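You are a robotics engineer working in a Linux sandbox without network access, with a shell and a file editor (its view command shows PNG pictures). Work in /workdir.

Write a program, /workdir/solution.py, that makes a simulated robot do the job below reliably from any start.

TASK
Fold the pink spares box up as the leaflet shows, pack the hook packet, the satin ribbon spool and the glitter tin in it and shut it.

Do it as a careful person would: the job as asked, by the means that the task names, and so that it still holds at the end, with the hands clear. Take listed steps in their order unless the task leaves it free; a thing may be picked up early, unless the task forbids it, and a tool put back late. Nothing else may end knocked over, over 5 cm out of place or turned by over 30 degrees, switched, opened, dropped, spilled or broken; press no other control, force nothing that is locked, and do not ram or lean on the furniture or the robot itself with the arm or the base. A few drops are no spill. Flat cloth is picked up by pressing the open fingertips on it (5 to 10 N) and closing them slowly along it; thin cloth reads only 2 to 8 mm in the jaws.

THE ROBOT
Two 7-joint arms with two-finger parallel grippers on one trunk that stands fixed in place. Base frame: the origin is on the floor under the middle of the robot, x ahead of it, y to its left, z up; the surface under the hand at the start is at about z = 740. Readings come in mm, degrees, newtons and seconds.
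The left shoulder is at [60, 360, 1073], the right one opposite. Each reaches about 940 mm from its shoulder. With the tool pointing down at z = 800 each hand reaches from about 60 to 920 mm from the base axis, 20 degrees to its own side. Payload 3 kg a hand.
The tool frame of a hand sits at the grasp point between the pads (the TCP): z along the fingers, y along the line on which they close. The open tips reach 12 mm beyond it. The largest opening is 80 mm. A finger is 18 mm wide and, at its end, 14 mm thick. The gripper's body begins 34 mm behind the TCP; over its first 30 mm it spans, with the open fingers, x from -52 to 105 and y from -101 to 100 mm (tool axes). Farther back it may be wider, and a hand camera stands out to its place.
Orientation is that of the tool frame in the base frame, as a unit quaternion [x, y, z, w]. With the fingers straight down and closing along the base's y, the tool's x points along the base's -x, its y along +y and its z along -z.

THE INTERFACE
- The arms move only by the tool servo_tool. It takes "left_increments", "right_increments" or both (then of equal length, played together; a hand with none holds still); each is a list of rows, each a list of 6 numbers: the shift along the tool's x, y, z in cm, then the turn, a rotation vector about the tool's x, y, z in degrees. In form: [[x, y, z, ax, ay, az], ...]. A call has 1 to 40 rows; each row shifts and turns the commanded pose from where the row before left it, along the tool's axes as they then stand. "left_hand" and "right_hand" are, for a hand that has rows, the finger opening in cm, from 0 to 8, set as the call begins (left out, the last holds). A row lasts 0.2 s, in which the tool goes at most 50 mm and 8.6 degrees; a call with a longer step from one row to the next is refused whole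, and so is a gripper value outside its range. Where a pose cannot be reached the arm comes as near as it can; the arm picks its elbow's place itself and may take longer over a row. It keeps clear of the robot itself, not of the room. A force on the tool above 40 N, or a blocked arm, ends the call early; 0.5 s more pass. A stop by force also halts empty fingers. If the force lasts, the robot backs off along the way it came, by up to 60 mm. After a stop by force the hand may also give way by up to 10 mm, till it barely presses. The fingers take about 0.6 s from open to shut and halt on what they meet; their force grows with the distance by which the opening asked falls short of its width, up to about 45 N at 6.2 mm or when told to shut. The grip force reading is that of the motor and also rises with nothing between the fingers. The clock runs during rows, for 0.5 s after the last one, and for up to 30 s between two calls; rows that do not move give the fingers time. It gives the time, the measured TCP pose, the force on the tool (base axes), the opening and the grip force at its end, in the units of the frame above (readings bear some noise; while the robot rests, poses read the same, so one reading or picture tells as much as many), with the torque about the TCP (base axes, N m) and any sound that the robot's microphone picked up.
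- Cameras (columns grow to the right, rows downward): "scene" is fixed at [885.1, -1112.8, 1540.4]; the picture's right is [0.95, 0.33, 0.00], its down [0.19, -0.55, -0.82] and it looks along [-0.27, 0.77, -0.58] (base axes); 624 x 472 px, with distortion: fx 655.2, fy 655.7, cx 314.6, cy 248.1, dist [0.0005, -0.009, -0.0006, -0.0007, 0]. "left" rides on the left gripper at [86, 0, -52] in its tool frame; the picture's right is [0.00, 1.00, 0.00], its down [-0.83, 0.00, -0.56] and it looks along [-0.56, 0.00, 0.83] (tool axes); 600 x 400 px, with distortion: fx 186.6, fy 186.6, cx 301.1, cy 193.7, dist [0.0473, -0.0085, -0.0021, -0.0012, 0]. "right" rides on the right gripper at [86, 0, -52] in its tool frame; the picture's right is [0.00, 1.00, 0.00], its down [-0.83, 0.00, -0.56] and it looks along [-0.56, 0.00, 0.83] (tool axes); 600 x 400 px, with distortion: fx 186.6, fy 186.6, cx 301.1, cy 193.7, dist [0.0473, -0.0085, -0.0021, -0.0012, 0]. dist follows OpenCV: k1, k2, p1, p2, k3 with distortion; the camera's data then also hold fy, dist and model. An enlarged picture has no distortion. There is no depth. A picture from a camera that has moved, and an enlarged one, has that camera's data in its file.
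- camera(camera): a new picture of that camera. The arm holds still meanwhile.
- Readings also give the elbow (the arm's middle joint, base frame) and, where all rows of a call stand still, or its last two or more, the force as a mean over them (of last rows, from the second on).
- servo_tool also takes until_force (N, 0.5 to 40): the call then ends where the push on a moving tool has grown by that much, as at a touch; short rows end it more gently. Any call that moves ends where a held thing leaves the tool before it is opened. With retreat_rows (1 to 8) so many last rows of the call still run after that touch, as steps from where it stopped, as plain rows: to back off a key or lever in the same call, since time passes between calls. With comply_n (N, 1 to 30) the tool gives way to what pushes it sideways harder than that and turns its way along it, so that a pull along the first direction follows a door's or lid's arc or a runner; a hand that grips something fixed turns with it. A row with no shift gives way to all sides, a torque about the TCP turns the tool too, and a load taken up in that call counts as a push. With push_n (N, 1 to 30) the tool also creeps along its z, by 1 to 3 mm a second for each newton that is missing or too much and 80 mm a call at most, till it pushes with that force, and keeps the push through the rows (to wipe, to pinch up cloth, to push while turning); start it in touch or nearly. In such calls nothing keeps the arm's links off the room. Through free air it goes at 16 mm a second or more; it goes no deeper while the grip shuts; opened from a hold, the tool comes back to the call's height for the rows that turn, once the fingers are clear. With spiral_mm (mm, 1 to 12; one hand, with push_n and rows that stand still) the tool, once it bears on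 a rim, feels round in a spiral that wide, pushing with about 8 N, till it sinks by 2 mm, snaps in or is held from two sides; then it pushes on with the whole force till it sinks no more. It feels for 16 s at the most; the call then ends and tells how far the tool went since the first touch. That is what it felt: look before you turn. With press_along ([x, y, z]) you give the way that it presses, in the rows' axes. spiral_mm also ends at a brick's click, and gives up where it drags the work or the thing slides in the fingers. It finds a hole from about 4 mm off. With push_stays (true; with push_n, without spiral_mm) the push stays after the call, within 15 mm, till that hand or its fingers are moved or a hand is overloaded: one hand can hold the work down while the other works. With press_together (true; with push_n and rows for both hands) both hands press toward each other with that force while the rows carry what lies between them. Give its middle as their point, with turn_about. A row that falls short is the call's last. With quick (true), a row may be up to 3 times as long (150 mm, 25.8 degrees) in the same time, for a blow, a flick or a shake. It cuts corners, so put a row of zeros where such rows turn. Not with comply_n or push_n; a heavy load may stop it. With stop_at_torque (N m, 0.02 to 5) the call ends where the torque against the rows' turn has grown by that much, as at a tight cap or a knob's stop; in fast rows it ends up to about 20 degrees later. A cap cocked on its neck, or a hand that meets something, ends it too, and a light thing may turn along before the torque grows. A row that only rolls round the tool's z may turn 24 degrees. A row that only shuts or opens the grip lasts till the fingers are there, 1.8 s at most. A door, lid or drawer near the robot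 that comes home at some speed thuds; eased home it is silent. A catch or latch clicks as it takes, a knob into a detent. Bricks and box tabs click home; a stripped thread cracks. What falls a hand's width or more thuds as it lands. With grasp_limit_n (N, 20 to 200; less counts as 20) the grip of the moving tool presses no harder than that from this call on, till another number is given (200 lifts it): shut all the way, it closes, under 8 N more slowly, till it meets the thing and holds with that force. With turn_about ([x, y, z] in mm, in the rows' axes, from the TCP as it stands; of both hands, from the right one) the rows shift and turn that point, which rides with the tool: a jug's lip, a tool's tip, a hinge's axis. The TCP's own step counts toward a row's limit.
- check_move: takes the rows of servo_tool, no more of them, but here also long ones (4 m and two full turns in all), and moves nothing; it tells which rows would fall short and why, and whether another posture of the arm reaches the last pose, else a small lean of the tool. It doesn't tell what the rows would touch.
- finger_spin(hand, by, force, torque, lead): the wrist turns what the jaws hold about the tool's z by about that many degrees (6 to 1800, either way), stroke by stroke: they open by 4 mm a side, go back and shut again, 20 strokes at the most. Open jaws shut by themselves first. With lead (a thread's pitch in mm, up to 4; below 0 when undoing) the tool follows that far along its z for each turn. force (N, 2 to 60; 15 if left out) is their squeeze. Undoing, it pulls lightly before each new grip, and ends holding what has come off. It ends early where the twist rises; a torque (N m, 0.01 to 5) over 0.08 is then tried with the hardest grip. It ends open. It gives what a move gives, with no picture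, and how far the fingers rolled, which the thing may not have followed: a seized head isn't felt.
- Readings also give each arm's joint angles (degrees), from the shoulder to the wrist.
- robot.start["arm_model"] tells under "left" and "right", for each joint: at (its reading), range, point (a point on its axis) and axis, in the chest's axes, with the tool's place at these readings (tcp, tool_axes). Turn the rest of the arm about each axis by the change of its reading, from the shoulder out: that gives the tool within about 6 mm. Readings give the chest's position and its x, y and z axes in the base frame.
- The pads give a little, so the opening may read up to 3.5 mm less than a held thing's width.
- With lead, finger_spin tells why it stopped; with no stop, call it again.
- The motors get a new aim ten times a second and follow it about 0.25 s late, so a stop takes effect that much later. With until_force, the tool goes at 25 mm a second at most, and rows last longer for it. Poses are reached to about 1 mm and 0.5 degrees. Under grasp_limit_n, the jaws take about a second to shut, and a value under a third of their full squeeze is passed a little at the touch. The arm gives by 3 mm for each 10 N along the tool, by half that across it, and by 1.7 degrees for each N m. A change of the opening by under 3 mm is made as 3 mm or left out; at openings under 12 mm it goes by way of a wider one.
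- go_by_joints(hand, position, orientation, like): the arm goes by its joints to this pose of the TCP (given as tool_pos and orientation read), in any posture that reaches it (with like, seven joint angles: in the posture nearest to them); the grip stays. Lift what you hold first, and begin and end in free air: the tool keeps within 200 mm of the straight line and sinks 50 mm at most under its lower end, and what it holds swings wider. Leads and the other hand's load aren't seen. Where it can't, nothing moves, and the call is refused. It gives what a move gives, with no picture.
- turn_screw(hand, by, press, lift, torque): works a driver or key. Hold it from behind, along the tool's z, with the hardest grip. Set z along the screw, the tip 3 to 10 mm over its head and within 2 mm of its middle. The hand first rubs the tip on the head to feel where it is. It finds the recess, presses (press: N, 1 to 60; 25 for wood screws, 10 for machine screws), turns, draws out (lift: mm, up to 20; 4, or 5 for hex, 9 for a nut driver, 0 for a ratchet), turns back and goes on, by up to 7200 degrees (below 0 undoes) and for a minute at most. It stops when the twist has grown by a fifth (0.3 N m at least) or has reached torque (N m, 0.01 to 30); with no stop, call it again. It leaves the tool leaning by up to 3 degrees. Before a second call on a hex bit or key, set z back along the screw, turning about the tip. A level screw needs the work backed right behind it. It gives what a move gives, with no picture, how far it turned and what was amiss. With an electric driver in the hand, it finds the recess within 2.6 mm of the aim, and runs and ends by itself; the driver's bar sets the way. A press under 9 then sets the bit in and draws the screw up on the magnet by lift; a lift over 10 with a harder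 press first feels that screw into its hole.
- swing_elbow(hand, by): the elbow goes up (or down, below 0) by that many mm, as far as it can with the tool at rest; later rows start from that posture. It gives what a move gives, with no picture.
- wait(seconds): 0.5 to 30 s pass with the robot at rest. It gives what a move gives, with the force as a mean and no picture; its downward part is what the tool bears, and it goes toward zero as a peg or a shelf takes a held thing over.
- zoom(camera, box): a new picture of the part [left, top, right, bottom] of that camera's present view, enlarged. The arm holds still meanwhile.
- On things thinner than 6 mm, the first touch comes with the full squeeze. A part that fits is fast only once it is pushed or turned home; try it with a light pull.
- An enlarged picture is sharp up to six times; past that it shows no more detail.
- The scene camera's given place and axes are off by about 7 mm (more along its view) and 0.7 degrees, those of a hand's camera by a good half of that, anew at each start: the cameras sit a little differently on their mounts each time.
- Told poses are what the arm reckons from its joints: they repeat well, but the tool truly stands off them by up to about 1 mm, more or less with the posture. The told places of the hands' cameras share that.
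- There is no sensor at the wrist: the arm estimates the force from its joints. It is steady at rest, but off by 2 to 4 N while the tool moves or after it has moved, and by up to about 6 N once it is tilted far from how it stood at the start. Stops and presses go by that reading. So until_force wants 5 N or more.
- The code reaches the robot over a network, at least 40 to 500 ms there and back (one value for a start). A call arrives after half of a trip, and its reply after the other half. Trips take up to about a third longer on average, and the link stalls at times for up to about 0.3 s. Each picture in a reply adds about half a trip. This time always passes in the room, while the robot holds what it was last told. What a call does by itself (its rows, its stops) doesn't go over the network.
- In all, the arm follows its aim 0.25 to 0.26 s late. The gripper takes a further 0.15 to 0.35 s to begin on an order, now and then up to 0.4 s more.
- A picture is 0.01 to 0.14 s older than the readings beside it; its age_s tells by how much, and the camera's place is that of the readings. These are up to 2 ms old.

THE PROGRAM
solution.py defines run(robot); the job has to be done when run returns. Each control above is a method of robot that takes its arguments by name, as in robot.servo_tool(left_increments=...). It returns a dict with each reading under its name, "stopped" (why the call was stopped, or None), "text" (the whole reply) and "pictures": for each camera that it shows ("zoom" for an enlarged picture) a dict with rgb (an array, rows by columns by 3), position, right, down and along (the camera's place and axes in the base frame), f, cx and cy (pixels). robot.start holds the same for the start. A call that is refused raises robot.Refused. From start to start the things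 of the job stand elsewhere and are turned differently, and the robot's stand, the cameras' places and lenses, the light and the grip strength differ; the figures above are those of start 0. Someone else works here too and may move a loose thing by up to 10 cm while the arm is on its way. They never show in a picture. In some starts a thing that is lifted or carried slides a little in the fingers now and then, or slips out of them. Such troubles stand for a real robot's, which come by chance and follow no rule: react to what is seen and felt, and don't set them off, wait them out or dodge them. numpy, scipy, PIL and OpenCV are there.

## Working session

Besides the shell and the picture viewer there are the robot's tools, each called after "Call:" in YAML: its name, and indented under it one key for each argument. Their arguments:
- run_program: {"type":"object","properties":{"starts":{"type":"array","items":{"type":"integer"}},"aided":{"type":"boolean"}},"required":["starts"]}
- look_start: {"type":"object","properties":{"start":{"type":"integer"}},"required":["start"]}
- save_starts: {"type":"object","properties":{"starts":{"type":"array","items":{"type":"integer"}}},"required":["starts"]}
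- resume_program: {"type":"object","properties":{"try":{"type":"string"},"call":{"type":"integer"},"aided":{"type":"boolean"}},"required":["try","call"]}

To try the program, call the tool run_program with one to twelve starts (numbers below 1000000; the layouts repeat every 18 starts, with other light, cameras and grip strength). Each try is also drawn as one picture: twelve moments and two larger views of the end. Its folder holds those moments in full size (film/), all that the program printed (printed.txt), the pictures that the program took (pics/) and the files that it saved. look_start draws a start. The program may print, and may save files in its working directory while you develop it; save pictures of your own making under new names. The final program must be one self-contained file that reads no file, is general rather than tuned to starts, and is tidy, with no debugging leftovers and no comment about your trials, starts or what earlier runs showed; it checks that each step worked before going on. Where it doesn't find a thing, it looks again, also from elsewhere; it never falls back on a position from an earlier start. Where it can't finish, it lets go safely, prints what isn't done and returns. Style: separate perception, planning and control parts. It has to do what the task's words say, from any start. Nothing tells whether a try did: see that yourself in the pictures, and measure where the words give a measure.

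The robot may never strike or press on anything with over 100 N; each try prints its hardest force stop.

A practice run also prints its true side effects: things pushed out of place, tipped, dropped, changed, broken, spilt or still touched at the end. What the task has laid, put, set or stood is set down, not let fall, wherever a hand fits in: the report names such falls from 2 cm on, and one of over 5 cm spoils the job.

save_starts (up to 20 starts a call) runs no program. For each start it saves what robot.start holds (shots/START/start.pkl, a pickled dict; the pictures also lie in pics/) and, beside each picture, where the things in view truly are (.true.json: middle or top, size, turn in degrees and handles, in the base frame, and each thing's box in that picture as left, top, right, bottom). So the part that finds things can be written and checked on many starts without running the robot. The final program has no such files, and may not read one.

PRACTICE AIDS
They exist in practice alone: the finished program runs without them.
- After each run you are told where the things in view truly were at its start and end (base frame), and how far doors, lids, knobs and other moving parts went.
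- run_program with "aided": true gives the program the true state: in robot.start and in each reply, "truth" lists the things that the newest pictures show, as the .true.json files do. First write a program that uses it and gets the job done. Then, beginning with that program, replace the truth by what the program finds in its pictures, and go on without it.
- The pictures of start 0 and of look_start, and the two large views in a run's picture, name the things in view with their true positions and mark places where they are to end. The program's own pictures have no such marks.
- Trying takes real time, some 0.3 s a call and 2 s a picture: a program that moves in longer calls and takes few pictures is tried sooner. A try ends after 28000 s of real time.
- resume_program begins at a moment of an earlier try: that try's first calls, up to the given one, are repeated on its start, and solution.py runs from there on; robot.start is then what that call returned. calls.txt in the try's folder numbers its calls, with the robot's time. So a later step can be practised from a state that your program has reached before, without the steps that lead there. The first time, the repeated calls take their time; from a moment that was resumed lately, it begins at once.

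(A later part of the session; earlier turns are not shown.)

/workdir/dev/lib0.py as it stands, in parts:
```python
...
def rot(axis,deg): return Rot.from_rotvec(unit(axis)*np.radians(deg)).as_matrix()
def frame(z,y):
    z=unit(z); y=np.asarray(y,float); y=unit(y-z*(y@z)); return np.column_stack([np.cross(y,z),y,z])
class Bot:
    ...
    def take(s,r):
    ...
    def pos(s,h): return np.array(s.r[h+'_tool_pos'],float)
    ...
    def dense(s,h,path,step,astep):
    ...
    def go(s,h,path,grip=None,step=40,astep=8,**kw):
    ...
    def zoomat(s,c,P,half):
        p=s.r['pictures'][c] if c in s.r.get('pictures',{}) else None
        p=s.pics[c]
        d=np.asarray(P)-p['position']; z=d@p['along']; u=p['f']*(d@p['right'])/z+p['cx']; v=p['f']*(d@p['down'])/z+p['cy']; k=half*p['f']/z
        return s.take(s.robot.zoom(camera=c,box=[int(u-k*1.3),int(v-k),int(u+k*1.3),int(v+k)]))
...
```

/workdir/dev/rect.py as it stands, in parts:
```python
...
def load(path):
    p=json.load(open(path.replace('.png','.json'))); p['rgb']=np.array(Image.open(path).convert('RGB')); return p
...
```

View /workdir/dev/m.png

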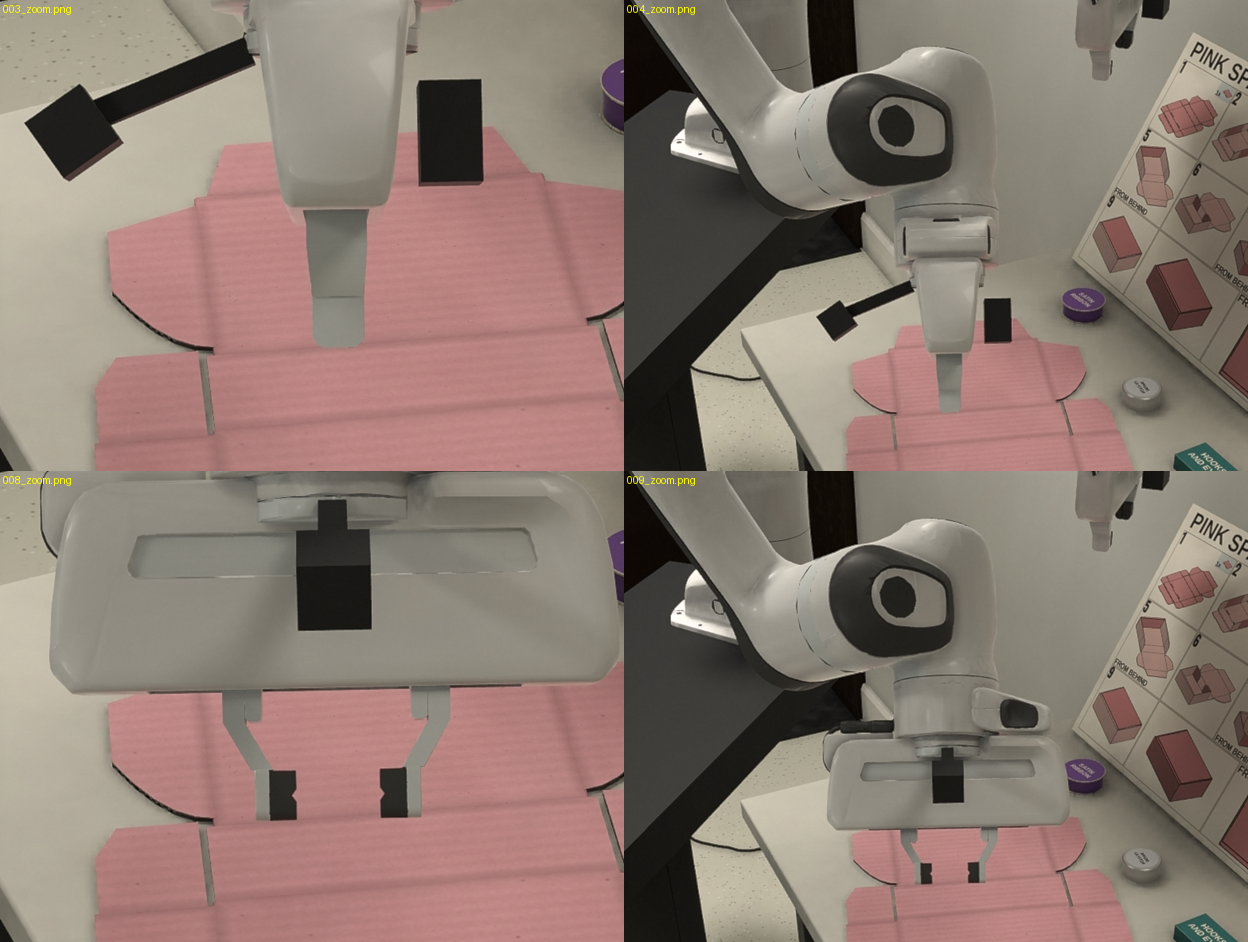

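View /workdir/start0/pics/000_scene.png

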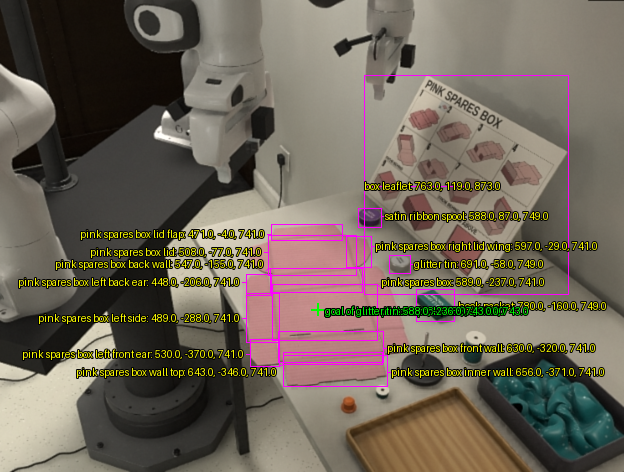

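View /workdir/dev/leaf.png

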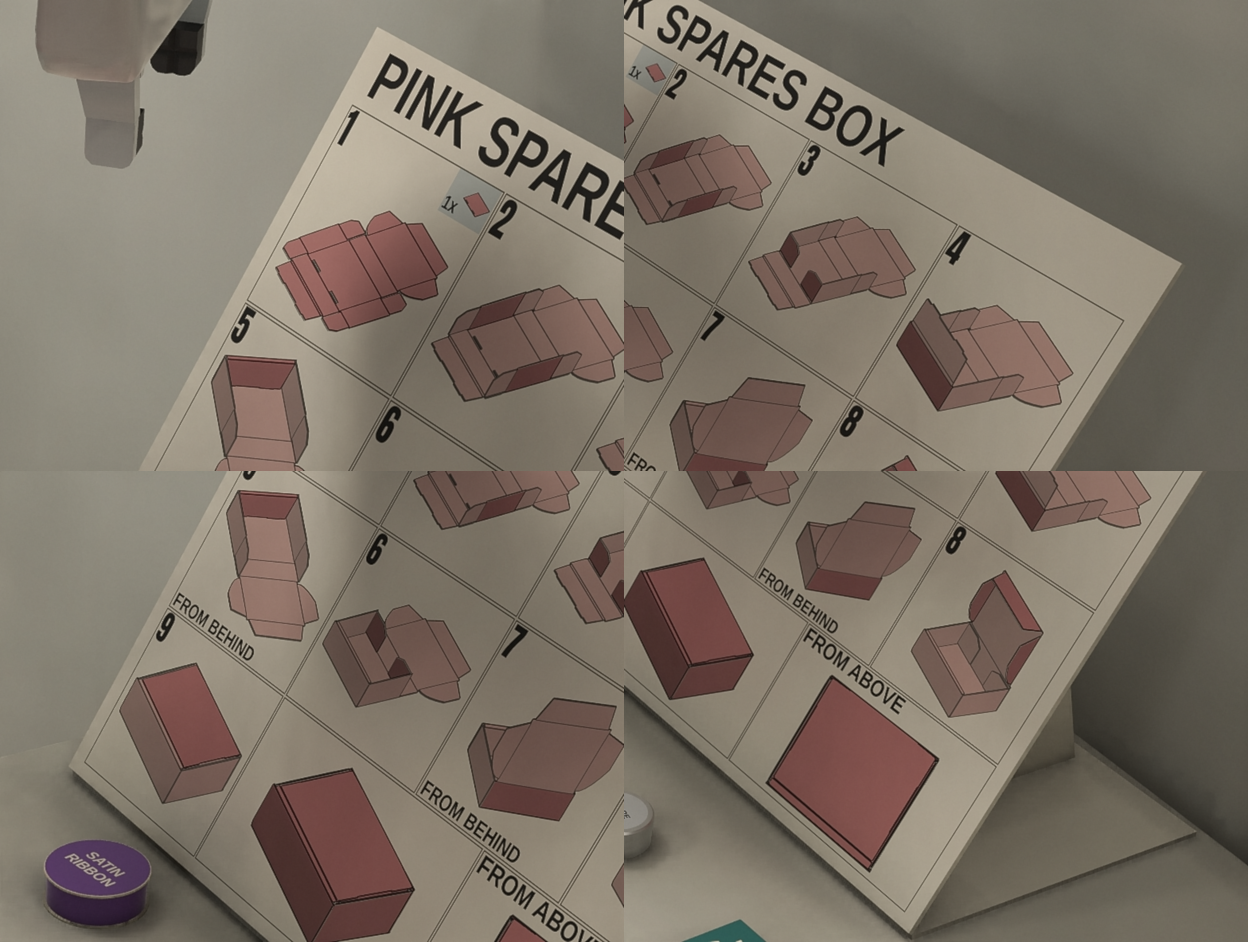

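View /workdir/dev/maps.png

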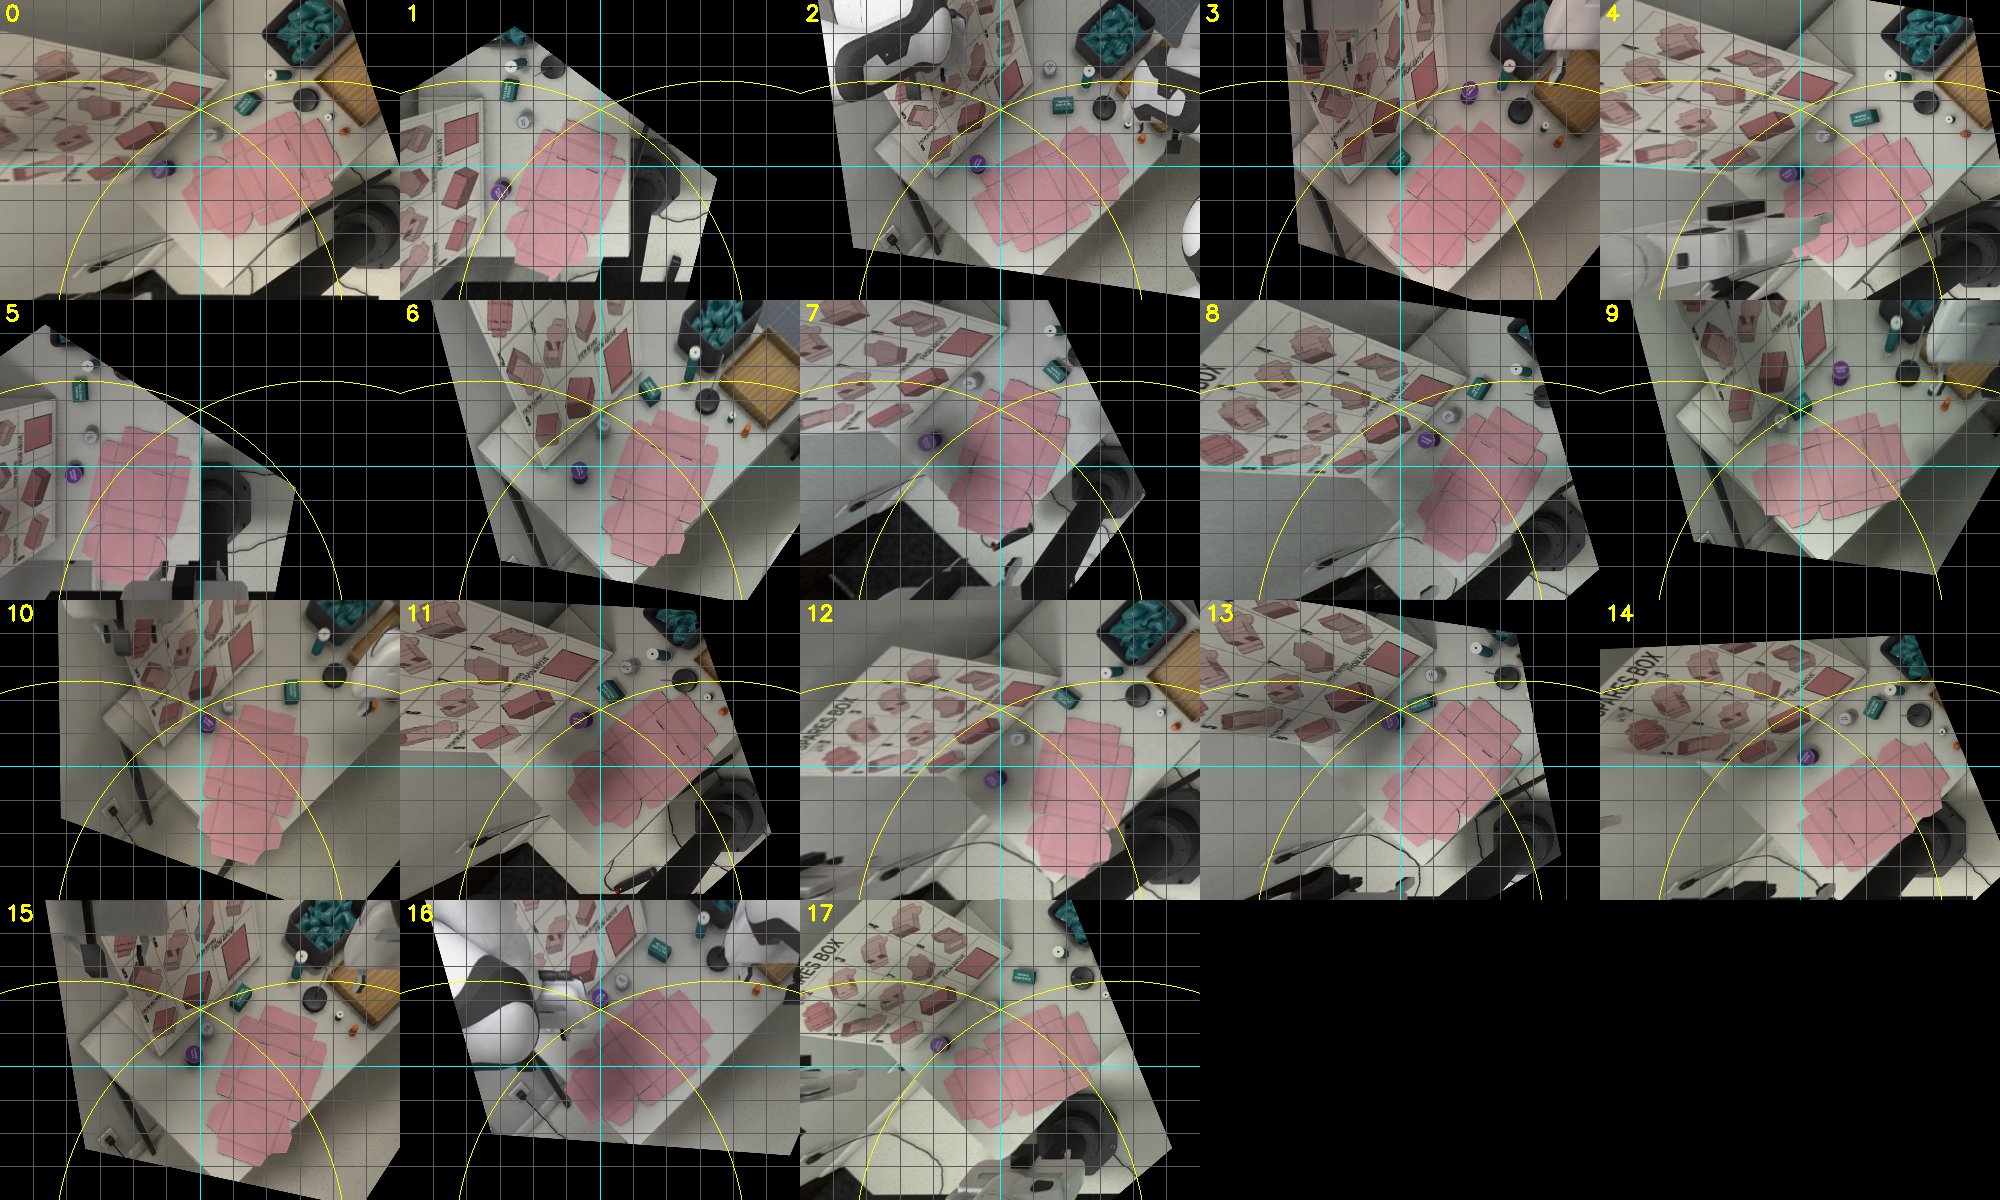

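```bash
cd /workdir
python3 - <<'E'
import pickle,numpy as np
np.set_printoptions(precision=3,suppress=True,linewidth=200)
s=pickle.load(open('shots/0/start.pkl','rb'))
print(s.keys()); 
import pprint; pprint.pprint(s['arm_model']['left'],width=200,compact=True)
E
ls -la --time-style=full-iso runs/013_start1 runs/014_start1 | head -30; tail -3 runs/013_start1/calls.txt | cut -c1-200; head -c 1500 shots/0/pics/000_scene.true.json
```

```text
dict_keys(['stopped', 'text', 'time', 'left_tool_pos', 'left_orientation', 'left_ft_force', 'left_moment', 'left_grip_width', 'left_finger_force', 'left_joint angles', 'left_elbow', 'right_tool_pos', 'right_orientation', 'right_ft_force', 'right_moment', 'right_grip_width', 'right_finger_force', 'right_joint angles', 'right_elbow', 'chest position', 'chest axes', 'pictures', 'arm_model'])
{'at': [17.82, 6.24, 4.09, 116.64, -0.53, 57.13, 22.16],
 'axis': [[0.0, 0.0, -1.0], [0.306, 0.952, 0.0], [-0.1034, 0.0332, -0.9941], [0.3727, 0.9279, -0.0077], [-0.7779, 0.3169, 0.5426], [0.3773, 0.9261, 0.0], [-0.0002, 0.0001, 1.0]],
 'point': [[60.0, 360.0, 0.0], [60.0, 360.0, 0.0], [92.7, 349.5, 314.1], [168.8, 318.9, 305.2], [509.2, 181.0, 166.1], [509.2, 181.0, 166.1], [590.7, 147.8, 59.2]],
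 'range': [[-164.0, 164.0], [-99.0, 99.0], [-164.0, 164.0], [6.0, 174.0], [-164.0, 164.0], [-33.0, 179.0], [-209.0, 119.0]],
 'slides': [False, False, False, False, False, False, False],
 'tcp': [590.8, 147.8, -40.8],
 'tool_axes': [[-1.0, 0.0002, -0.0002], [0.0002, 1.0, -0.0001], [0.0002, -0.0001, -1.0]]}
runs/013_start1:
total 1312
drwxr-xr-x  4 agent agent    4096 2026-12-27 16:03:31.760465844 +0000 .
drwxr-xr-x 16 agent agent    4096 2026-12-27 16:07:20.388475487 +0000 ..
-rw-r--r--  1 agent agent     717 1970-01-01 00:00:00.000000000 +0000 calls.txt
drwxr-xr-x  2 agent agent    4096 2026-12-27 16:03:31.744465843 +0000 film
-rw-r--r--  1 agent agent 1304551 1970-01-01 00:00:00.000000000 +0000 film.png
-rw-r--r--  1 agent agent    1820 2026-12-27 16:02:11.272462449 +0000 log.txt
drwxr-xr-x  2 agent agent    4096 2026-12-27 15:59:25.661245840 +0000 pics
-rw-r--r--  1 agent agent     626 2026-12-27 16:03:01.076464550 +0000 printed.txt
-rw-r--r--  1 agent agent    6211 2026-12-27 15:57:59.038331162 +0000 solution.py

runs/014_start1:
total 972
drwxr-xr-x  4 agent agent   4096 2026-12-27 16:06:47.332474093 +0000 .
drwxr-xr-x 16 agent agent   4096 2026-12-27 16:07:20.388475487 +0000 ..
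-rw-r--r--  1 agent agent     70 1970-01-01 00:00:00.000000000 +0000 calls.txt
drwxr-xr-x  2 agent agent   4096 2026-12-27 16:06:47.308474092 +0000 film
-rw-r--r--  1 agent agent 956579 1970-01-01 00:00:00.000000000 +0000 film.png
-rw-r--r--  1 agent agent    420 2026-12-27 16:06:36.800911295 +0000 log.txt
drwxr-xr-x  2 agent agent   4096 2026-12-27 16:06:39.259019383 +0000 pics
-rw-r--r--  1 agent agent    993 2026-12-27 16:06:39.328473755 +0000 printed.txt
-rw-r--r--  1 agent agent   6094 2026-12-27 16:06:29.396473337 +0000 solution.py
34 135.4 s servo_tool
35 142.2 s servo_tool
36 172.8 s wait
{"time_s": 0.0, "things": [{"name": "pink spares box", "centre": [589.0, -237.0, 741.0], "size": [173.0, 133.0, 3.0], "yaw": 27.0, "tilt": 0, "foot_top_z": [740.0, 743.0], "box": [272, 284, 377, 340]}, {"name": "hook packet", "centre": [780.0, -160.0, 749.0], "size": [60.0, 38.0, 18.0], "yaw": -41.0, "tilt": 0, "foot_top_z": [740.0, 758.0], "box": [416, 289, 454, 321]}, {"name": "pink spares box inside", "top": [588.0, -236.0, 743.0], "size": [146.0, 96.0], "yaw": 27.0}, {"name": "satin ribbon spool", "centre": [588.0, 87.0, 749.0], "size": [50.0, 50.0, 18.0], "yaw": -36.0, "tilt": 0, "foot_top_z": [740.0, 758.0], "box": [358, 208, 381, 227]}, {"name": "glitter tin", "centre": [691.0, -58.0, 749.0], "size": [41.0, 41.0, 18.0], "yaw": -53.0, "tilt": 0, "foot_top_z": [740.0, 758.0], "box": [389, 255, 410, 273]}, {"name": "box leaflet", "centre": [763.0, 119.0, 873.0], "size": [420.0, 193.0, 265.0], "yaw": -43.0, "tilt": 0, "foot_top_z": [740.0, 1005.0], "box": [364, 75, 568, 294]}, {"name": "pink spares box left side", "centre": [489.0, -288.0, 741.0], "moves": "turns", "axis": [-0.45, 0.89, 0.0], "pivot": [512.0, -276.0, 741.0], "now": -0.0, "shut_open": [90.0, 0.0], "box": [246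, 293, 279, 342]}, {"name": "pink spares box left front ear", "centre": [530.0, -370.0, 741.0], "handles": [[550.0, -386.0, 741.0]], "moves": "turns", "axis": [-0.89, -0.45, 0.0], "pivot": [517.0, -345.0, 741.0], "now": -0.0, "shut_open": [90.0, 0.0], "box": [250, 339, 279, 366]}, {"name": "pink spares 
```

```bash
cd /workdir; cat dev/e6.py; cut -c1-230 runs/013_start1/log.txt | head -20
```

```text
def run(robot):
    b=Bot(robot); W,B=setup(b); X,Y,Z=B.T; h='right'
    hg=Hinge(W(-86.5,0,1.5),-X,Z,50.5)
    def st(m=''): print(m,'F',B.T@b.F('right'),b.angles().get('left side'),b.T['box']['centre'])
    QQ=lambda a: rot(hg.ax,-np.interp(a,[15,60],[5,25]))@zx(-Z,X)
    Q=QQ(0)
    p,_=pushpose(hg,8,Q); p[2]=740+0.5+12*np.cos(np.radians(5))+9*np.sin(np.radians(5))
    b.go('right',[(p-X*30+Z*40,Q),(p-X*10+Z*15,Q),(p-X*10+Z*5,Q),(p-X*10+Z*2,Q),(p-X*10+Z,Q)],grip=0); st()
    b.go('right',[(p+Z*.5,Q)]); st()
    last=15
    pp=lambda t: pushpose(hg,t,QQ(t),d=np.interp(t,[15,50],[9,14]))
    for a in (40,60,80,100,120,135):
        b.go('right',[pp(t) for t in np.arange(last,a+1,5)]); st(f'push {a}')
        if a in(60,135): shot(b,W(-80,0,30),100)
        last=max(15,a-45)
        b.go('right',[pp(t) for t in np.arange(a,last-1,-5)]); st(f'  back {last}')
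    for i in range(2): b.take(robot.wait(seconds=10)); st('wait')
    b.go('right',[pp(t) for t in np.arange(last,136,5)]); st(f'push'); b.take(robot.wait(seconds=10))
    b.go('right',[pp(t) for t in np.arange(135,last-1,-5)]); st(f'  back after 10 s')
59.7 right 13 {} cmd [493.6 -41.8 764.5] at [493.5 -41.1 763.1] F [-0.1  0.6 -0.5] J [53.7, 32.8, -12.5, 128.6, 54.2, 14.4, 103.5] None [] {'left side': 66.5}
75.4 right 22 {} cmd [518.6  20.2 777.8] at [518.2  19.3 777.3] F [-1.2 -5.1  1.7] J [48.6, 35.3, -5.0, 120.6, 59.0, 12.3, 100.3] None [] {'left side': 135.4, 'left back ear': -1.5, 'left front ear': -1.5}
80.5 right 22 {} cmd [493.6 -41.8 764.5] at [493.9 -41.1 763.2] F [0.  1.  0.5] J [50.9, 32.5, -9.9, 128.8, 52.4, 13.4, 104.5] None [] {'left side': 72.4, 'left back ear': -1.3, 'left front ear': -1.2}
85.7 right 22 {} cmd [518.6  20.2 777.8] at [518.2  19.6 777.4] F [-3.1 -4.   2. ] J [46.6, 35.1, -2.9, 120.9, 57.0, 11.1, 101.6] None [] {'left side': 135.6, 'left back ear': -2.2, 'left front ear': -2.2}
116.5 right 22 {} cmd [493.6 -41.8 764.5] at [493.7 -41.5 762.5] F [0.1 2.  0.3] J [49.4, 32.3, -8.6, 129.1, 50.1, 12.9, 106.1] None [] {'left side': 80.8, 'left back ear': -1.2, 'left front ear': -1.2}
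122.6 right 27 {} cmd [522.7  30.3 766.2] at [521.8  26.7 772.1] F [ -9.  -13.6  16.7] J [62.4, 39.0, -20.3, 116.6, 46.0, 23.2, 117.2] None [] {'left side': 148.9, 'left back ear': -32.1, 'left front ear': -32.2}
128.7 right 27 {} cmd [493.6 -41.8 764.5] at [493.7 -42.1 763.9] F [ 0.7  0.7 -0.3] J [56.8, 33.2, -15.6, 128.3, 57.4, 15.8, 101.3] None [] {'left side': 85.2, 'left back ear': -22.8, 'left front ear': -22.8}
135.4 right 30 {} cmd [523.6  32.6 756.6] at [522.6  29.1 768.1] F [-14.4 -15.7  28.4] J [65.2, 40.7, -23.0, 115.5, 49.8, 24.4, 115.1] None [] {'left side': 156.4, 'left back ear': -56.6, 'left front ear': -57.4}
142.2 right 30 {} cmd [493.6 -41.8 764.5] at [493.6 -42.  763.2] F [-0.3  0.8  1.1] J [57.3, 33.3, -16.0, 128.1, 57.7, 16.1, 101.4] None [] {'left side': 89.5, 'left back ear': -27.9, 'left front ear': -28.4}
```

```bash
cd /workdir; python3 - <<'E'
import json,numpy as np
from scipy.spatial.transform import Rotation as Rot
T=json.load(open('shots/0/pics/000_scene.true.json'))['things']
b=T[0]; c=np.array(b['centre'])-[0,0,1]; B=Rot.from_euler('z',b['yaw'],degrees=True).as_matrix()
for t in T:
    if 'handles' in t: print(t['name'],[np.round(B.T@(np.array(h)-c)) for h in t['handles']])
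E
cat > dev/e9.py <<'E'
def run(robot):
    t0=time.time(); b=Bot(robot)
    robot.wait(seconds=20); t1=time.time()
    p=b.pos('right'); b.go('right',[(p+[0,0,10*(i%2)],None) for i in range(40)]); t2=time.time()
    robot.camera(camera='right'); t3=time.time(); robot.zoom(camera='right',box=[200,100,400,250]); t4=time.time()
    print(time.strftime('%T',time.gmtime(t0)),[round(x,1) for x in np.diff([t0,t1,t2,t3,t4])])
E
cat dev/lib0.py dev/e9.py > solution.py
```

```text
pink spares box left front ear [array([-102., -115.,    1.])]
pink spares box right lid wing [array([118., 194.,   1.])]
pink spares box lid flap [array([  1., 275.,   1.])]
pink spares box left back ear [array([-102.,  113.,    1.])]
pink spares box inner wall [array([  -1., -167.,    1.])]
```

Call:
run_program:
  starts: [0,1,2,3]
  aided: true

```text
start 0: the program ran to its end; ended at 30 s after 4 calls; force stops 0; side effects: none; picture: runs/016_start0/film.png
truly, at the start (base frame, mm): pink spares box middle [589.0, -237.0, 741.0], turned 27.0 degrees; hook packet middle [780.0, -160.0, 749.0], turned -41.0 degrees; pink spares box inside top [588.0, -236.0, 743.0], turned 27.0 degrees; satin ribbon spool middle [588.0, 87.0, 749.0], turned -36.0 degrees; glitter tin middle [691.0, -58.0, 749.0], turned -53.0 degrees; box leaflet middle [763.0, 119.0, 873.0], turned -43.0 degrees; pink spares box left side middle [489.0, -288.0, 741.0], turned to -0.0 degrees (shut 90.0, open 0.0); pink spares box left front ear middle [530.0, -370.0, 741.0], turned to -0.0 degrees (shut 90.0, open 0.0); pink spares box right lid wing middle [597.0, -29.0, 741.0], turned to 0.0 degrees (shut 90.0, open 0.0); pink spares box lid flap middle [471.0, -4.0, 741.0], turned to 0.0 degrees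 (shut 90.0, open 0.0); pink spares box left back ear middle [448.0, -206.0, 741.0], turned to 0.0 degrees (shut 90.0, open 0.0); pink spares box front wall middle [630.0, -320.0, 741.0], turned to -0.0 degrees (shut 90.0, open 0.0); pink spares box wall top middle [643.0, -346.0, 741.0], turned to -0.0 degrees (shut 90.0, open 0.0); pink spares box back wall middle [547.0, -155.0, 741.0], turned to -0.0 degrees (shut 90.0, open 0.0); pink spares box lid middle [508.0, -77.0, 741.0], turned to -0.0 degrees (shut 90.0, open 0.0); pink spares box inner wall middle [656.0, -371.0, 741.0], turned to -0.0 degrees (shut 90.0, open 0.0)
truly, at the end (base frame, mm): pink spares box middle [589.0, -237.0, 741.0], turned 27.0 degrees; hook packet middle [780.0, -160.0, 749.0], turned -41.0 degrees; pink spares box inside top [588.0, -236.0, 743.0], turned 27.0 degrees; satin ribbon spool middle [588.0, 87.0, 749.0], turned -36.0 degrees; glitter tin middle [691.0, -58.0, 749.0], turned -53.0 degrees; box leaflet middle [763.0, 119.0, 873.0], turned -43.0 degrees; pink spares box right lid wing middle [597.0, -29.0, 741.0], turned to 0.0 degrees (shut 90.0, open 0.0); pink spares box left side middle [489.0, -288.0, 741.0], turned to -0.0 degrees (shut 90.0, open 0.0); pink spares box left front ear middle [530.0, -370.0, 741.0], turned to -0.0 degrees (shut 90.0, open 0.0); pink spares box lid flap middle [471.0, -4.0, 741.0], turned to 0.0 degrees (shut 90.0, open 0.0); pink spares box left back ear middle [448.0, -206.0, 741.0], turned to 0.0 degrees (shut 90.0, open 0.0); pink spares box front wall middle [630.0, -320.0, 741.0], turned to -0.0 degrees (shut 90.0, open 0.0); pink spares box lid middle [508.0, -77.0, 741.0], turned to -0.0 degrees (shut 90.0, open 0.0); pink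 spares box wall top middle [643.0, -346.0, 741.0], turned to -0.0 degrees (shut 90.0, open 0.0); pink spares box back wall middle [547.0, -155.0, 741.0], turned to -0.0 degrees (shut 90.0, open 0.0); pink spares box inner wall middle [656.0, -371.0, 741.0], turned to -0.0 degrees (shut 90.0, open 0.0)
truly, parts that move: pink spares box left side turns from 90 (shut) to 0 (open) degrees: -0 at the start, -0 to -0 on the way, -0 at the end; pink spares box left front ear turns from 90 (shut) to 0 (open) degrees: -0 at the start, -0 to -0 on the way, -0 at the end; pink spares box right lid wing turns from 90 (shut) to 0 (open) degrees: 0 at the start, 0 to 0 on the way, 0 at the end; pink spares box lid flap turns from 90 (shut) to 0 (open) degrees: 0 at the start, 0 to 0 on the way, 0 at the end; pink spares box left back ear turns from 90 (shut) to 0 (open) degrees: 0 at the start, 0 to 0 on the way, 0 at the end; pink spares box front wall turns from 90 (shut) to 0 (open) degrees: -0 at the start, -0 to -0 on the way, -0 at the end; pink spares box wall top turns from 90 (shut) to 0 (open) degrees: -0 at the start, -0 to -0 on the way, -0 at the end; pink spares box back wall turns from 90 (shut) to 0 (open) degrees: -0 at the start, -0 to -0 on the way, -0 at the end
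16:17:14 [np.float64(16.0), np.float64(9.3), np.float64(2.5), np.float64(1.9)]

start 1: the program ran to its end; ended at 30 s after 4 calls; force stops 0; side effects: none; picture: runs/016_start1/film.png
truly, at the start (base frame, mm): pink spares box middle [542.0, 85.0, 741.0], turned 68.0 degrees; hook packet middle [822.0, 257.0, 749.0], turned 169.0 degrees; pink spares box inside top [540.0, 85.0, 743.0], turned 68.0 degrees; satin ribbon spool middle [524.0, 282.0, 749.0], turned 26.0 degrees; glitter tin middle [732.0, 210.0, 749.0], turned 6.0 degrees; box leaflet middle [590.0, 434.0, 873.0], turned 0.0 degrees; pink spares box left side middle [500.0, -20.0, 741.0], turned to -0.0 degrees (shut 90.0, open 0.0); pink spares box left front ear middle [586.0, -54.0, 741.0], turned to -0.0 degrees (shut 90.0, open 0.0); pink spares box left back ear middle [415.0, 15.0, 741.0], turned to 0.0 degrees (shut 90.0, open 0.0); pink spares box front wall middle [627.0, 50.0, 741.0], turned to -0.0 degrees (shut 90.0, open 0.0); pink spares box wall top middle [654.0, 39.0, 741.0], turned to -0.0 degrees (shut 90.0, open 0.0); pink spares box inner wall middle [680.0, 29.0, 741.0], turned to -0.0 degrees (shut 90.0, open 0.0); pink spares box back wall middle [456.0, 119.0, 741.0], turned to -0.0 degrees (shut 90.0, open 0.0); pink spares box left lid wing middle [335.0, 59.0, 741.0], turned to 0.0 degrees (shut 90.0, open 0.0); pink spares box lid middle [375.0, 151.0, 741.0], turned to -0.0 degrees (shut 90.0, open 0.0); pink spares box right side middle [583.0, 189.0, 741.0], turned to -0.0 degrees (shut 90.0, open 0.0)
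truly, at the end (base frame, mm): pink spares box middle [542.0, 85.0, 741.0], turned 68.0 degrees; hook packet middle [822.0, 257.0, 749.0], turned 169.0 degrees; pink spares box inside top [540.0, 85.0, 743.0], turned 68.0 degrees; satin ribbon spool middle [524.0, 282.0, 749.0], turned 26.0 degrees; glitter tin middle [732.0, 210.0, 749.0], turned 6.0 degrees; box leaflet middle [590.0, 434.0, 873.0], turned 0.0 degrees; pink spares box left side middle [500.0, -20.0, 741.0], turned to -0.0 degrees (shut 90.0, open 0.0); pink spares box left front ear middle [586.0, -54.0, 741.0], turned to -0.0 degrees (shut 90.0, open 0.0); pink spares box left back ear middle [415.0, 15.0, 741.0], turned to 0.0 degrees (shut 90.0, open 0.0); pink spares box front wall middle [627.0, 50.0, 741.0], turned to -0.0 degrees (shut 90.0, open 0.0); pink spares box wall top middle [654.0, 39.0, 741.0], turned to -0.0 degrees (shut 90.0, open 0.0); pink spares box inner wall middle [680.0, 29.0, 741.0], turned to -0.0 degrees (shut 90.0, open 0.0); pink spares box back wall middle [456.0, 119.0, 741.0], turned to -0.0 degrees (shut 90.0, open 0.0); pink spares box left lid wing middle [335.0, 59.0, 741.0], turned to 0.0 degrees (shut 90.0, open 0.0); pink spares box right back ear middle [498.0, 223.0, 741.0], turned to 0.0 degrees (shut 90.0, open 0.0); pink spares box lid middle [375.0, 151.0, 741.0], turned to -0.0 degrees (shut 90.0, open 0.0)
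truly, parts that move: pink spares box left side turns from 90 (shut) to 0 (open) degrees: -0 at the start, -0 to -0 on the way, -0 at the end; pink spares box left front ear turns from 90 (shut) to 0 (open) degrees: -0 at the start, -0 to -0 on the way, -0 at the end; pink spares box left back ear turns from 90 (shut) to 0 (open) degrees: 0 at the start, 0 to 0 on the way, 0 at the end; pink spares box front wall turns from 90 (shut) to 0 (open) degrees: -0 at the start, -0 to -0 on the way, -0 at the end; pink spares box wall top turns from 90 (shut) to 0 (open) degrees: -0 at the start, -0 to -0 on the way, -0 at the end; pink spares box inner wall turns from 90 (shut) to 0 (open) degrees: -0 at the start, -0 to -0 on the way, -0 at the end; pink spares box back wall turns from 90 (shut) to 0 (open) degrees: -0 at the start, -0 to -0 on the way, -0 at the end; pink spares box left lid wing turns from 90 (shut) to 0 (open) degrees: 0 at the start, 0 to 0 on the way, 0 at the end
16:17:15 [np.float64(15.1), np.float64(9.9), np.float64(2.3), np.float64(1.5)]

start 2: the program ran to its end; ended at 30 s after 4 calls; force stops 0; side effects: none; picture: runs/016_start2/film.png
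truly, at the start (base frame, mm): pink spares box middle [530.0, -121.0, 741.0], turned -152.0 degrees; hook packet middle [796.0, -201.0, 749.0], turned -86.0 degrees; pink spares box inside top [531.0, -122.0, 743.0], turned -152.0 degrees; satin ribbon spool middle [617.0, 54.0, 749.0], turned -31.0 degrees; glitter tin middle [904.0, -161.0, 749.0], turned -31.0 degrees; pink spares box right lid wing middle [525.0, -329.0, 741.0], turned to 0.0 degrees (shut 90.0, open 0.0); pink spares box lid flap middle [651.0, -353.0, 741.0], turned to 0.0 degrees (shut 90.0, open 0.0); pink spares box lid middle [613.0, -279.0, 741.0], turned to -0.0 degrees (shut 90.0, open 0.0); pink spares box right back ear middle [474.0, -254.0, 741.0], turned to 0.0 degrees (shut 90.0, open 0.0); orange reel cap middle [700.0, -439.0, 749.0], turned 45.0 degrees; pink spares box back wall middle [573.0, -202.0, 741.0], turned to -0.0 degrees (shut 90.0, open 0.0); teal bobbin middle [742.0, -396.0, 746.0], turned 45.0 degrees; box leaflet middle [795.0, 101.0, 873.0], turned -45.0 degrees; pink spares box left lid wing middle [704.0, -235.0, 741.0], turned to 0.0 degrees (shut 90.0, open 0.0); pink spares box right side middle [431.0, -172.0, 741.0], turned to -0.0 degrees (shut 90.0, open 0.0); reel holder middle [792.0, -325.0, 783.0], turned -45.0 degrees
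truly, at the end (base frame, mm): pink spares box middle [530.0, -121.0, 741.0], turned -152.0 degrees; hook packet middle [796.0, -201.0, 749.0], turned -86.0 degrees; pink spares box inside top [531.0, -122.0, 743.0], turned -152.0 degrees; satin ribbon spool middle [617.0, 54.0, 749.0], turned -31.0 degrees; glitter tin middle [904.0, -161.0, 749.0], turned -31.0 degrees; pink spares box right lid wing middle [525.0, -329.0, 741.0], turned to 0.0 degrees (shut 90.0, open 0.0); pink spares box lid flap middle [651.0, -353.0, 741.0], turned to 0.0 degrees (shut 90.0, open 0.0); pink spares box lid middle [613.0, -279.0, 741.0], turned to -0.0 degrees (shut 90.0, open 0.0); pink spares box right back ear middle [474.0, -254.0, 741.0], turned to 0.0 degrees (shut 90.0, open 0.0); orange reel cap middle [700.0, -439.0, 749.0], turned 45.0 degrees; box leaflet middle [795.0, 101.0, 873.0], turned -45.0 degrees; pink spares box back wall middle [573.0, -202.0, 741.0], turned to -0.0 degrees (shut 90.0, open 0.0); teal bobbin middle [742.0, -396.0, 746.0], turned 45.0 degrees; pink spares box left lid wing middle [704.0, -235.0, 741.0], turned to 0.0 degrees (shut 90.0, open 0.0); pink spares box right side middle [431.0, -172.0, 741.0], turned to -0.0 degrees (shut 90.0, open 0.0); pink spares box left front ear middle [587.0, 13.0, 741.0], turned to -0.0 degrees (shut 90.0, open 0.0)
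truly, parts that move: pink spares box right lid wing turns from 90 (shut) to 0 (open) degrees: 0 at the start, 0 to 0 on the way, 0 at the end; pink spares box lid flap turns from 90 (shut) to 0 (open) degrees: 0 at the start, 0 to 0 on the way, 0 at the end; pink spares box lid turns from 90 (shut) to 0 (open) degrees: -0 at the start, -0 to -0 on the way, -0 at the end; pink spares box right back ear turns from 90 (shut) to 0 (open) degrees: 0 at the start, 0 to 0 on the way, 0 at the end; pink spares box back wall turns from 90 (shut) to 0 (open) degrees: -0 at the start, -0 to -0 on the way, -0 at the end; pink spares box left lid wing turns from 90 (shut) to 0 (open) degrees: 0 at the start, 0 to 0 on the way, 0 at the end; pink spares box right side turns from 90 (shut) to 0 (open) degrees: -0 at the start, -0 to -0 on the way, -0 at the end; pink spares box left front ear turns from 90 (shut) to 0 (open) degrees: -0 at the start, -0 to -0 on the way, -0 at the end
16:17:14 [np.float64(15.5), np.float64(9.2), np.float64(2.3), np.float64(1.1)]

start 3: the program ran to its end; ended at 29 s after 4 calls; force stops 0; side effects: none; picture: runs/016_start3/film.png
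truly, at the start (base frame, mm): pink spares box middle [546.0, -200.0, 741.0], turned 51.0 degrees; hook packet middle [607.0, -2.0, 749.0], turned 135.0 degrees; pink spares box inside top [545.0, -199.0, 743.0], turned 51.0 degrees; satin ribbon spool middle [805.0, -209.0, 749.0], turned -39.0 degrees; glitter tin middle [714.0, -92.0, 749.0], turned 47.0 degrees; box leaflet middle [759.0, 66.0, 873.0], turned -45.0 degrees; pink spares box left side middle [476.0, -288.0, 741.0], turned to -0.0 degrees (shut 90.0, open 0.0); pink spares box right lid wing middle [467.0, -8.0, 741.0], turned to 0.0 degrees (shut 90.0, open 0.0); pink spares box left back ear middle [405.0, -231.0, 741.0], turned to 0.0 degrees (shut 90.0, open 0.0); pink spares box left front ear middle [549.0, -346.0, 741.0], turned to -0.0 degrees (shut 90.0, open 0.0); pink spares box right back ear middle [544.0, -55.0, 741.0], turned to 0.0 degrees (shut 90.0, open 0.0); pink spares box back wall middle [474.0, -143.0, 741.0], turned to -0.0 degrees (shut 90.0, open 0.0); pink spares box front wall middle [618.0, -258.0, 741.0], turned to -0.0 degrees (shut 90.0, open 0.0); pink spares box left lid wing middle [341.0, -165.0, 741.0], turned to 0.0 degrees (shut 90.0, open 0.0); pink spares box wall top middle [641.0, -276.0, 741.0], turned to -0.0 degrees (shut 90.0, open 0.0); pink spares box lid middle [406.0, -88.0, 741.0], turned to -0.0 degrees (shut 90.0, open 0.0)
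truly, at the end (base frame, mm): pink spares box middle [546.0, -200.0, 741.0], turned 51.0 degrees; hook packet middle [607.0, -2.0, 749.0], turned 135.0 degrees; pink spares box inside top [545.0, -199.0, 743.0], turned 51.0 degrees; satin ribbon spool middle [805.0, -209.0, 749.0], turned -39.0 degrees; glitter tin middle [714.0, -92.0, 749.0], turned 47.0 degrees; box leaflet middle [759.0, 66.0, 873.0], turned -45.0 degrees; pink spares box right lid wing middle [467.0, -8.0, 741.0], turned to 0.0 degrees (shut 90.0, open 0.0); pink spares box left side middle [476.0, -288.0, 741.0], turned to -0.0 degrees (shut 90.0, open 0.0); pink spares box left back ear middle [405.0, -231.0, 741.0], turned to 0.0 degrees (shut 90.0, open 0.0); pink spares box right back ear middle [544.0, -55.0, 741.0], turned to 0.0 degrees (shut 90.0, open 0.0); pink spares box left front ear middle [549.0, -346.0, 741.0], turned to -0.0 degrees (shut 90.0, open 0.0); pink spares box back wall middle [474.0, -143.0, 741.0], turned to -0.0 degrees (shut 90.0, open 0.0); pink spares box front wall middle [618.0, -258.0, 741.0], turned to -0.0 degrees (shut 90.0, open 0.0); pink spares box left lid wing middle [341.0, -165.0, 741.0], turned to 0.0 degrees (shut 90.0, open 0.0); pink spares box wall top middle [641.0, -276.0, 741.0], turned to -0.0 degrees (shut 90.0, open 0.0); pink spares box right side middle [616.0, -113.0, 741.0], turned to -0.0 degrees (shut 90.0, open 0.0)
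truly, parts that move: pink spares box left side turns from 90 (shut) to 0 (open) degrees: -0 at the start, -0 to -0 on the way, -0 at the end; pink spares box right lid wing turns from 90 (shut) to 0 (open) degrees: 0 at the start, 0 to 0 on the way, 0 at the end; pink spares box left back ear turns from 90 (shut) to 0 (open) degrees: 0 at the start, 0 to 0 on the way, 0 at the end; pink spares box left front ear turns from 90 (shut) to 0 (open) degrees: -0 at the start, -0 to -0 on the way, -0 at the end; pink spares box right back ear turns from 90 (shut) to 0 (open) degrees: 0 at the start, 0 to 0 on the way, 0 at the end; pink spares box back wall turns from 90 (shut) to 0 (open) degrees: -0 at the start, -0 to -0 on the way, -0 at the end; pink spares box front wall turns from 90 (shut) to 0 (open) degrees: -0 at the start, -0 to -0 on the way, -0 at the end; pink spares box left lid wing turns from 90 (shut) to 0 (open) degrees: 0 at the start, 0 to 0 on the way, 0 at the end
16:17:15 [np.float64(11.7), np.float64(8.8), np.float64(2.1), np.float64(1.3)]
```

```bash
cd /workdir
cat > dev/kin.py <<'E'
class ArmModel:
    """Kinematics of one arm; all methods work on stacks of postures."""
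    def __init__(s,start,hand):
        m=start['arm_model'][hand]; C=np.array(start['chest axes'],float).T; c=np.array(start['chest position'],float)
        s.q0=np.array(m['at'],float); s.lo,s.hi=np.array(m['range'],float).T
        s.axis=np.array(m['axis'],float)@C.T; s.axis/=np.linalg.norm(s.axis,axis=1,keepdims=True)
        s.point=np.array(m['point'],float)@C.T+c
        s.tcp=C@np.array(m['tcp'],float)+c; s.tool=C@np.array(m['tool_axes'],float).T
        s.K=np.array([np.cross(np.eye(3),a) for a in s.axis]); s.KK=s.K@s.K
    def fk(s,q):
        a=np.radians(q-s.q0); n=len(q); R=np.tile(np.eye(3),(n,1,1)); t=np.zeros((n,3)); P=[];A=[]
        for i in range(7):
            p=R@s.point[i]+t; P.append(p); A.append(R@s.axis[i])
            R=R@(np.eye(3)+np.sin(a[:,i,None,None])*s.K[i]+(1-np.cos(a[:,i,None,None]))*s.KK[i])
            t=p-R@s.point[i]
        return R@s.tcp+t,R@s.tool,np.stack(P,1),np.stack(A,1)
    def ik(s,p,R,q,rest=None,iters=25):
        q=np.array(q,float)
        for k in range(iters):
            pp,RR,P,A=s.fk(q)
            e=np.concatenate([(p-pp)/300,Rot.from_matrix(R@RR.transpose(0,2,1)).as_rotvec()],1)
            J=np.concatenate([np.cross(A,pp[:,None]-P)/300,A],2).transpose(0,2,1)
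            G=J.transpose(0,2,1)@np.linalg.inv(J@J.transpose(0,2,1)+2e-3*np.eye(6))
            d=np.zeros_like(q)
            if rest is not None and k<iters-4: d=0.3*np.radians(rest(q))
            d=d+(G@(e[...,None]-J@d[...,None]))[...,0]
            d*=np.minimum(1,0.5/(np.abs(d).max(1,keepdims=True)+1e-9))
            q=np.clip(q+np.degrees(d),s.lo,s.hi)
        return q,np.linalg.norm(e,axis=1)*300
E
cat > dev/e10.py <<'E'
def run(robot):
    b=Bot(robot); A=ArmModel(robot.start,'right'); Z=np.array([0,0,1.]); h='right'
    J=lambda: np.array(b.r[h+'_joint angles'])
    def rep(m): 
        p,R,_,_=A.fk(J()[None]); print(m,'t',b.r['time'],J(),'fkerr',p[0]-b.pos(h))
    for j3,p,yaw in((-30,[550,-250,920],-100),(25,[650,-250,900],130),(0,[450,-150,900],0)):
        R=rot(Z,yaw)@b.cmd[h][1] if 0 else rot(Z,yaw)@frame(-Z,[0,1,0]); p=np.array(p,float)
        S=np.tile(J(),(3,1)); S[:,6]=[-150,-45,60]
        q,e=A.ik(np.tile(p,(3,1)),np.tile(R,(3,1,1)),S,rest=lambda q:(j3-q)*[0,0,2,0,0,0,0]); i=e.argmin(); print('want',q[i],e[i])
        try: b.take(robot.go_by_joints(hand=h,position=p.tolist(),orientation=Rot.from_matrix(R).as_quat().tolist(),like=q[i].tolist()))
        except robot.Refused as x: print('REF',x); continue
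        b.cmd[h]=(p,R); rep('gbj'); print(b.pos(h)-p)
        for tgt in ((p+[60,80,-30],rot([1,0,0],25)@R),(p,R)):
            qq=J()[None]
            for pp,RR in b.dense(h,[tgt],20,4): qq,_=A.ik(pp[None],RR[None],qq,iters=4)
            b.go(h,[tgt]); rep(' servo'); print('   minnorm',qq[0],b.pos(h)-tgt[0])
    b.go(h,[(None,None)]*20); rep('still')
    print(b.take(robot.go_by_joints(hand=h,position=(p+[0,0,50]).tolist(),orientation=Rot.from_matrix(R).as_quat().tolist()))['text'][-300:] if 0 else '')
    rep('short')
    print(b.take(robot.camera(camera='right'))['pictures']['right'].keys())
    b.go(h,[(np.array([560,-320,900.]),rot(Z,115)@frame(-Z,[0,1,0]))]); b.pics=robot.start['pictures']; b.zoomat('scene',b.pos(h)+[0,0,40],110)
    b.go(h,[(None,rot(Z,-65)@frame(-Z,[0,1,0])@rot(Z,-90))]) if 0 else None
E
cat dev/lib0.py dev/kin.py dev/e10.py > solution.py
```

```text
(no output)
```

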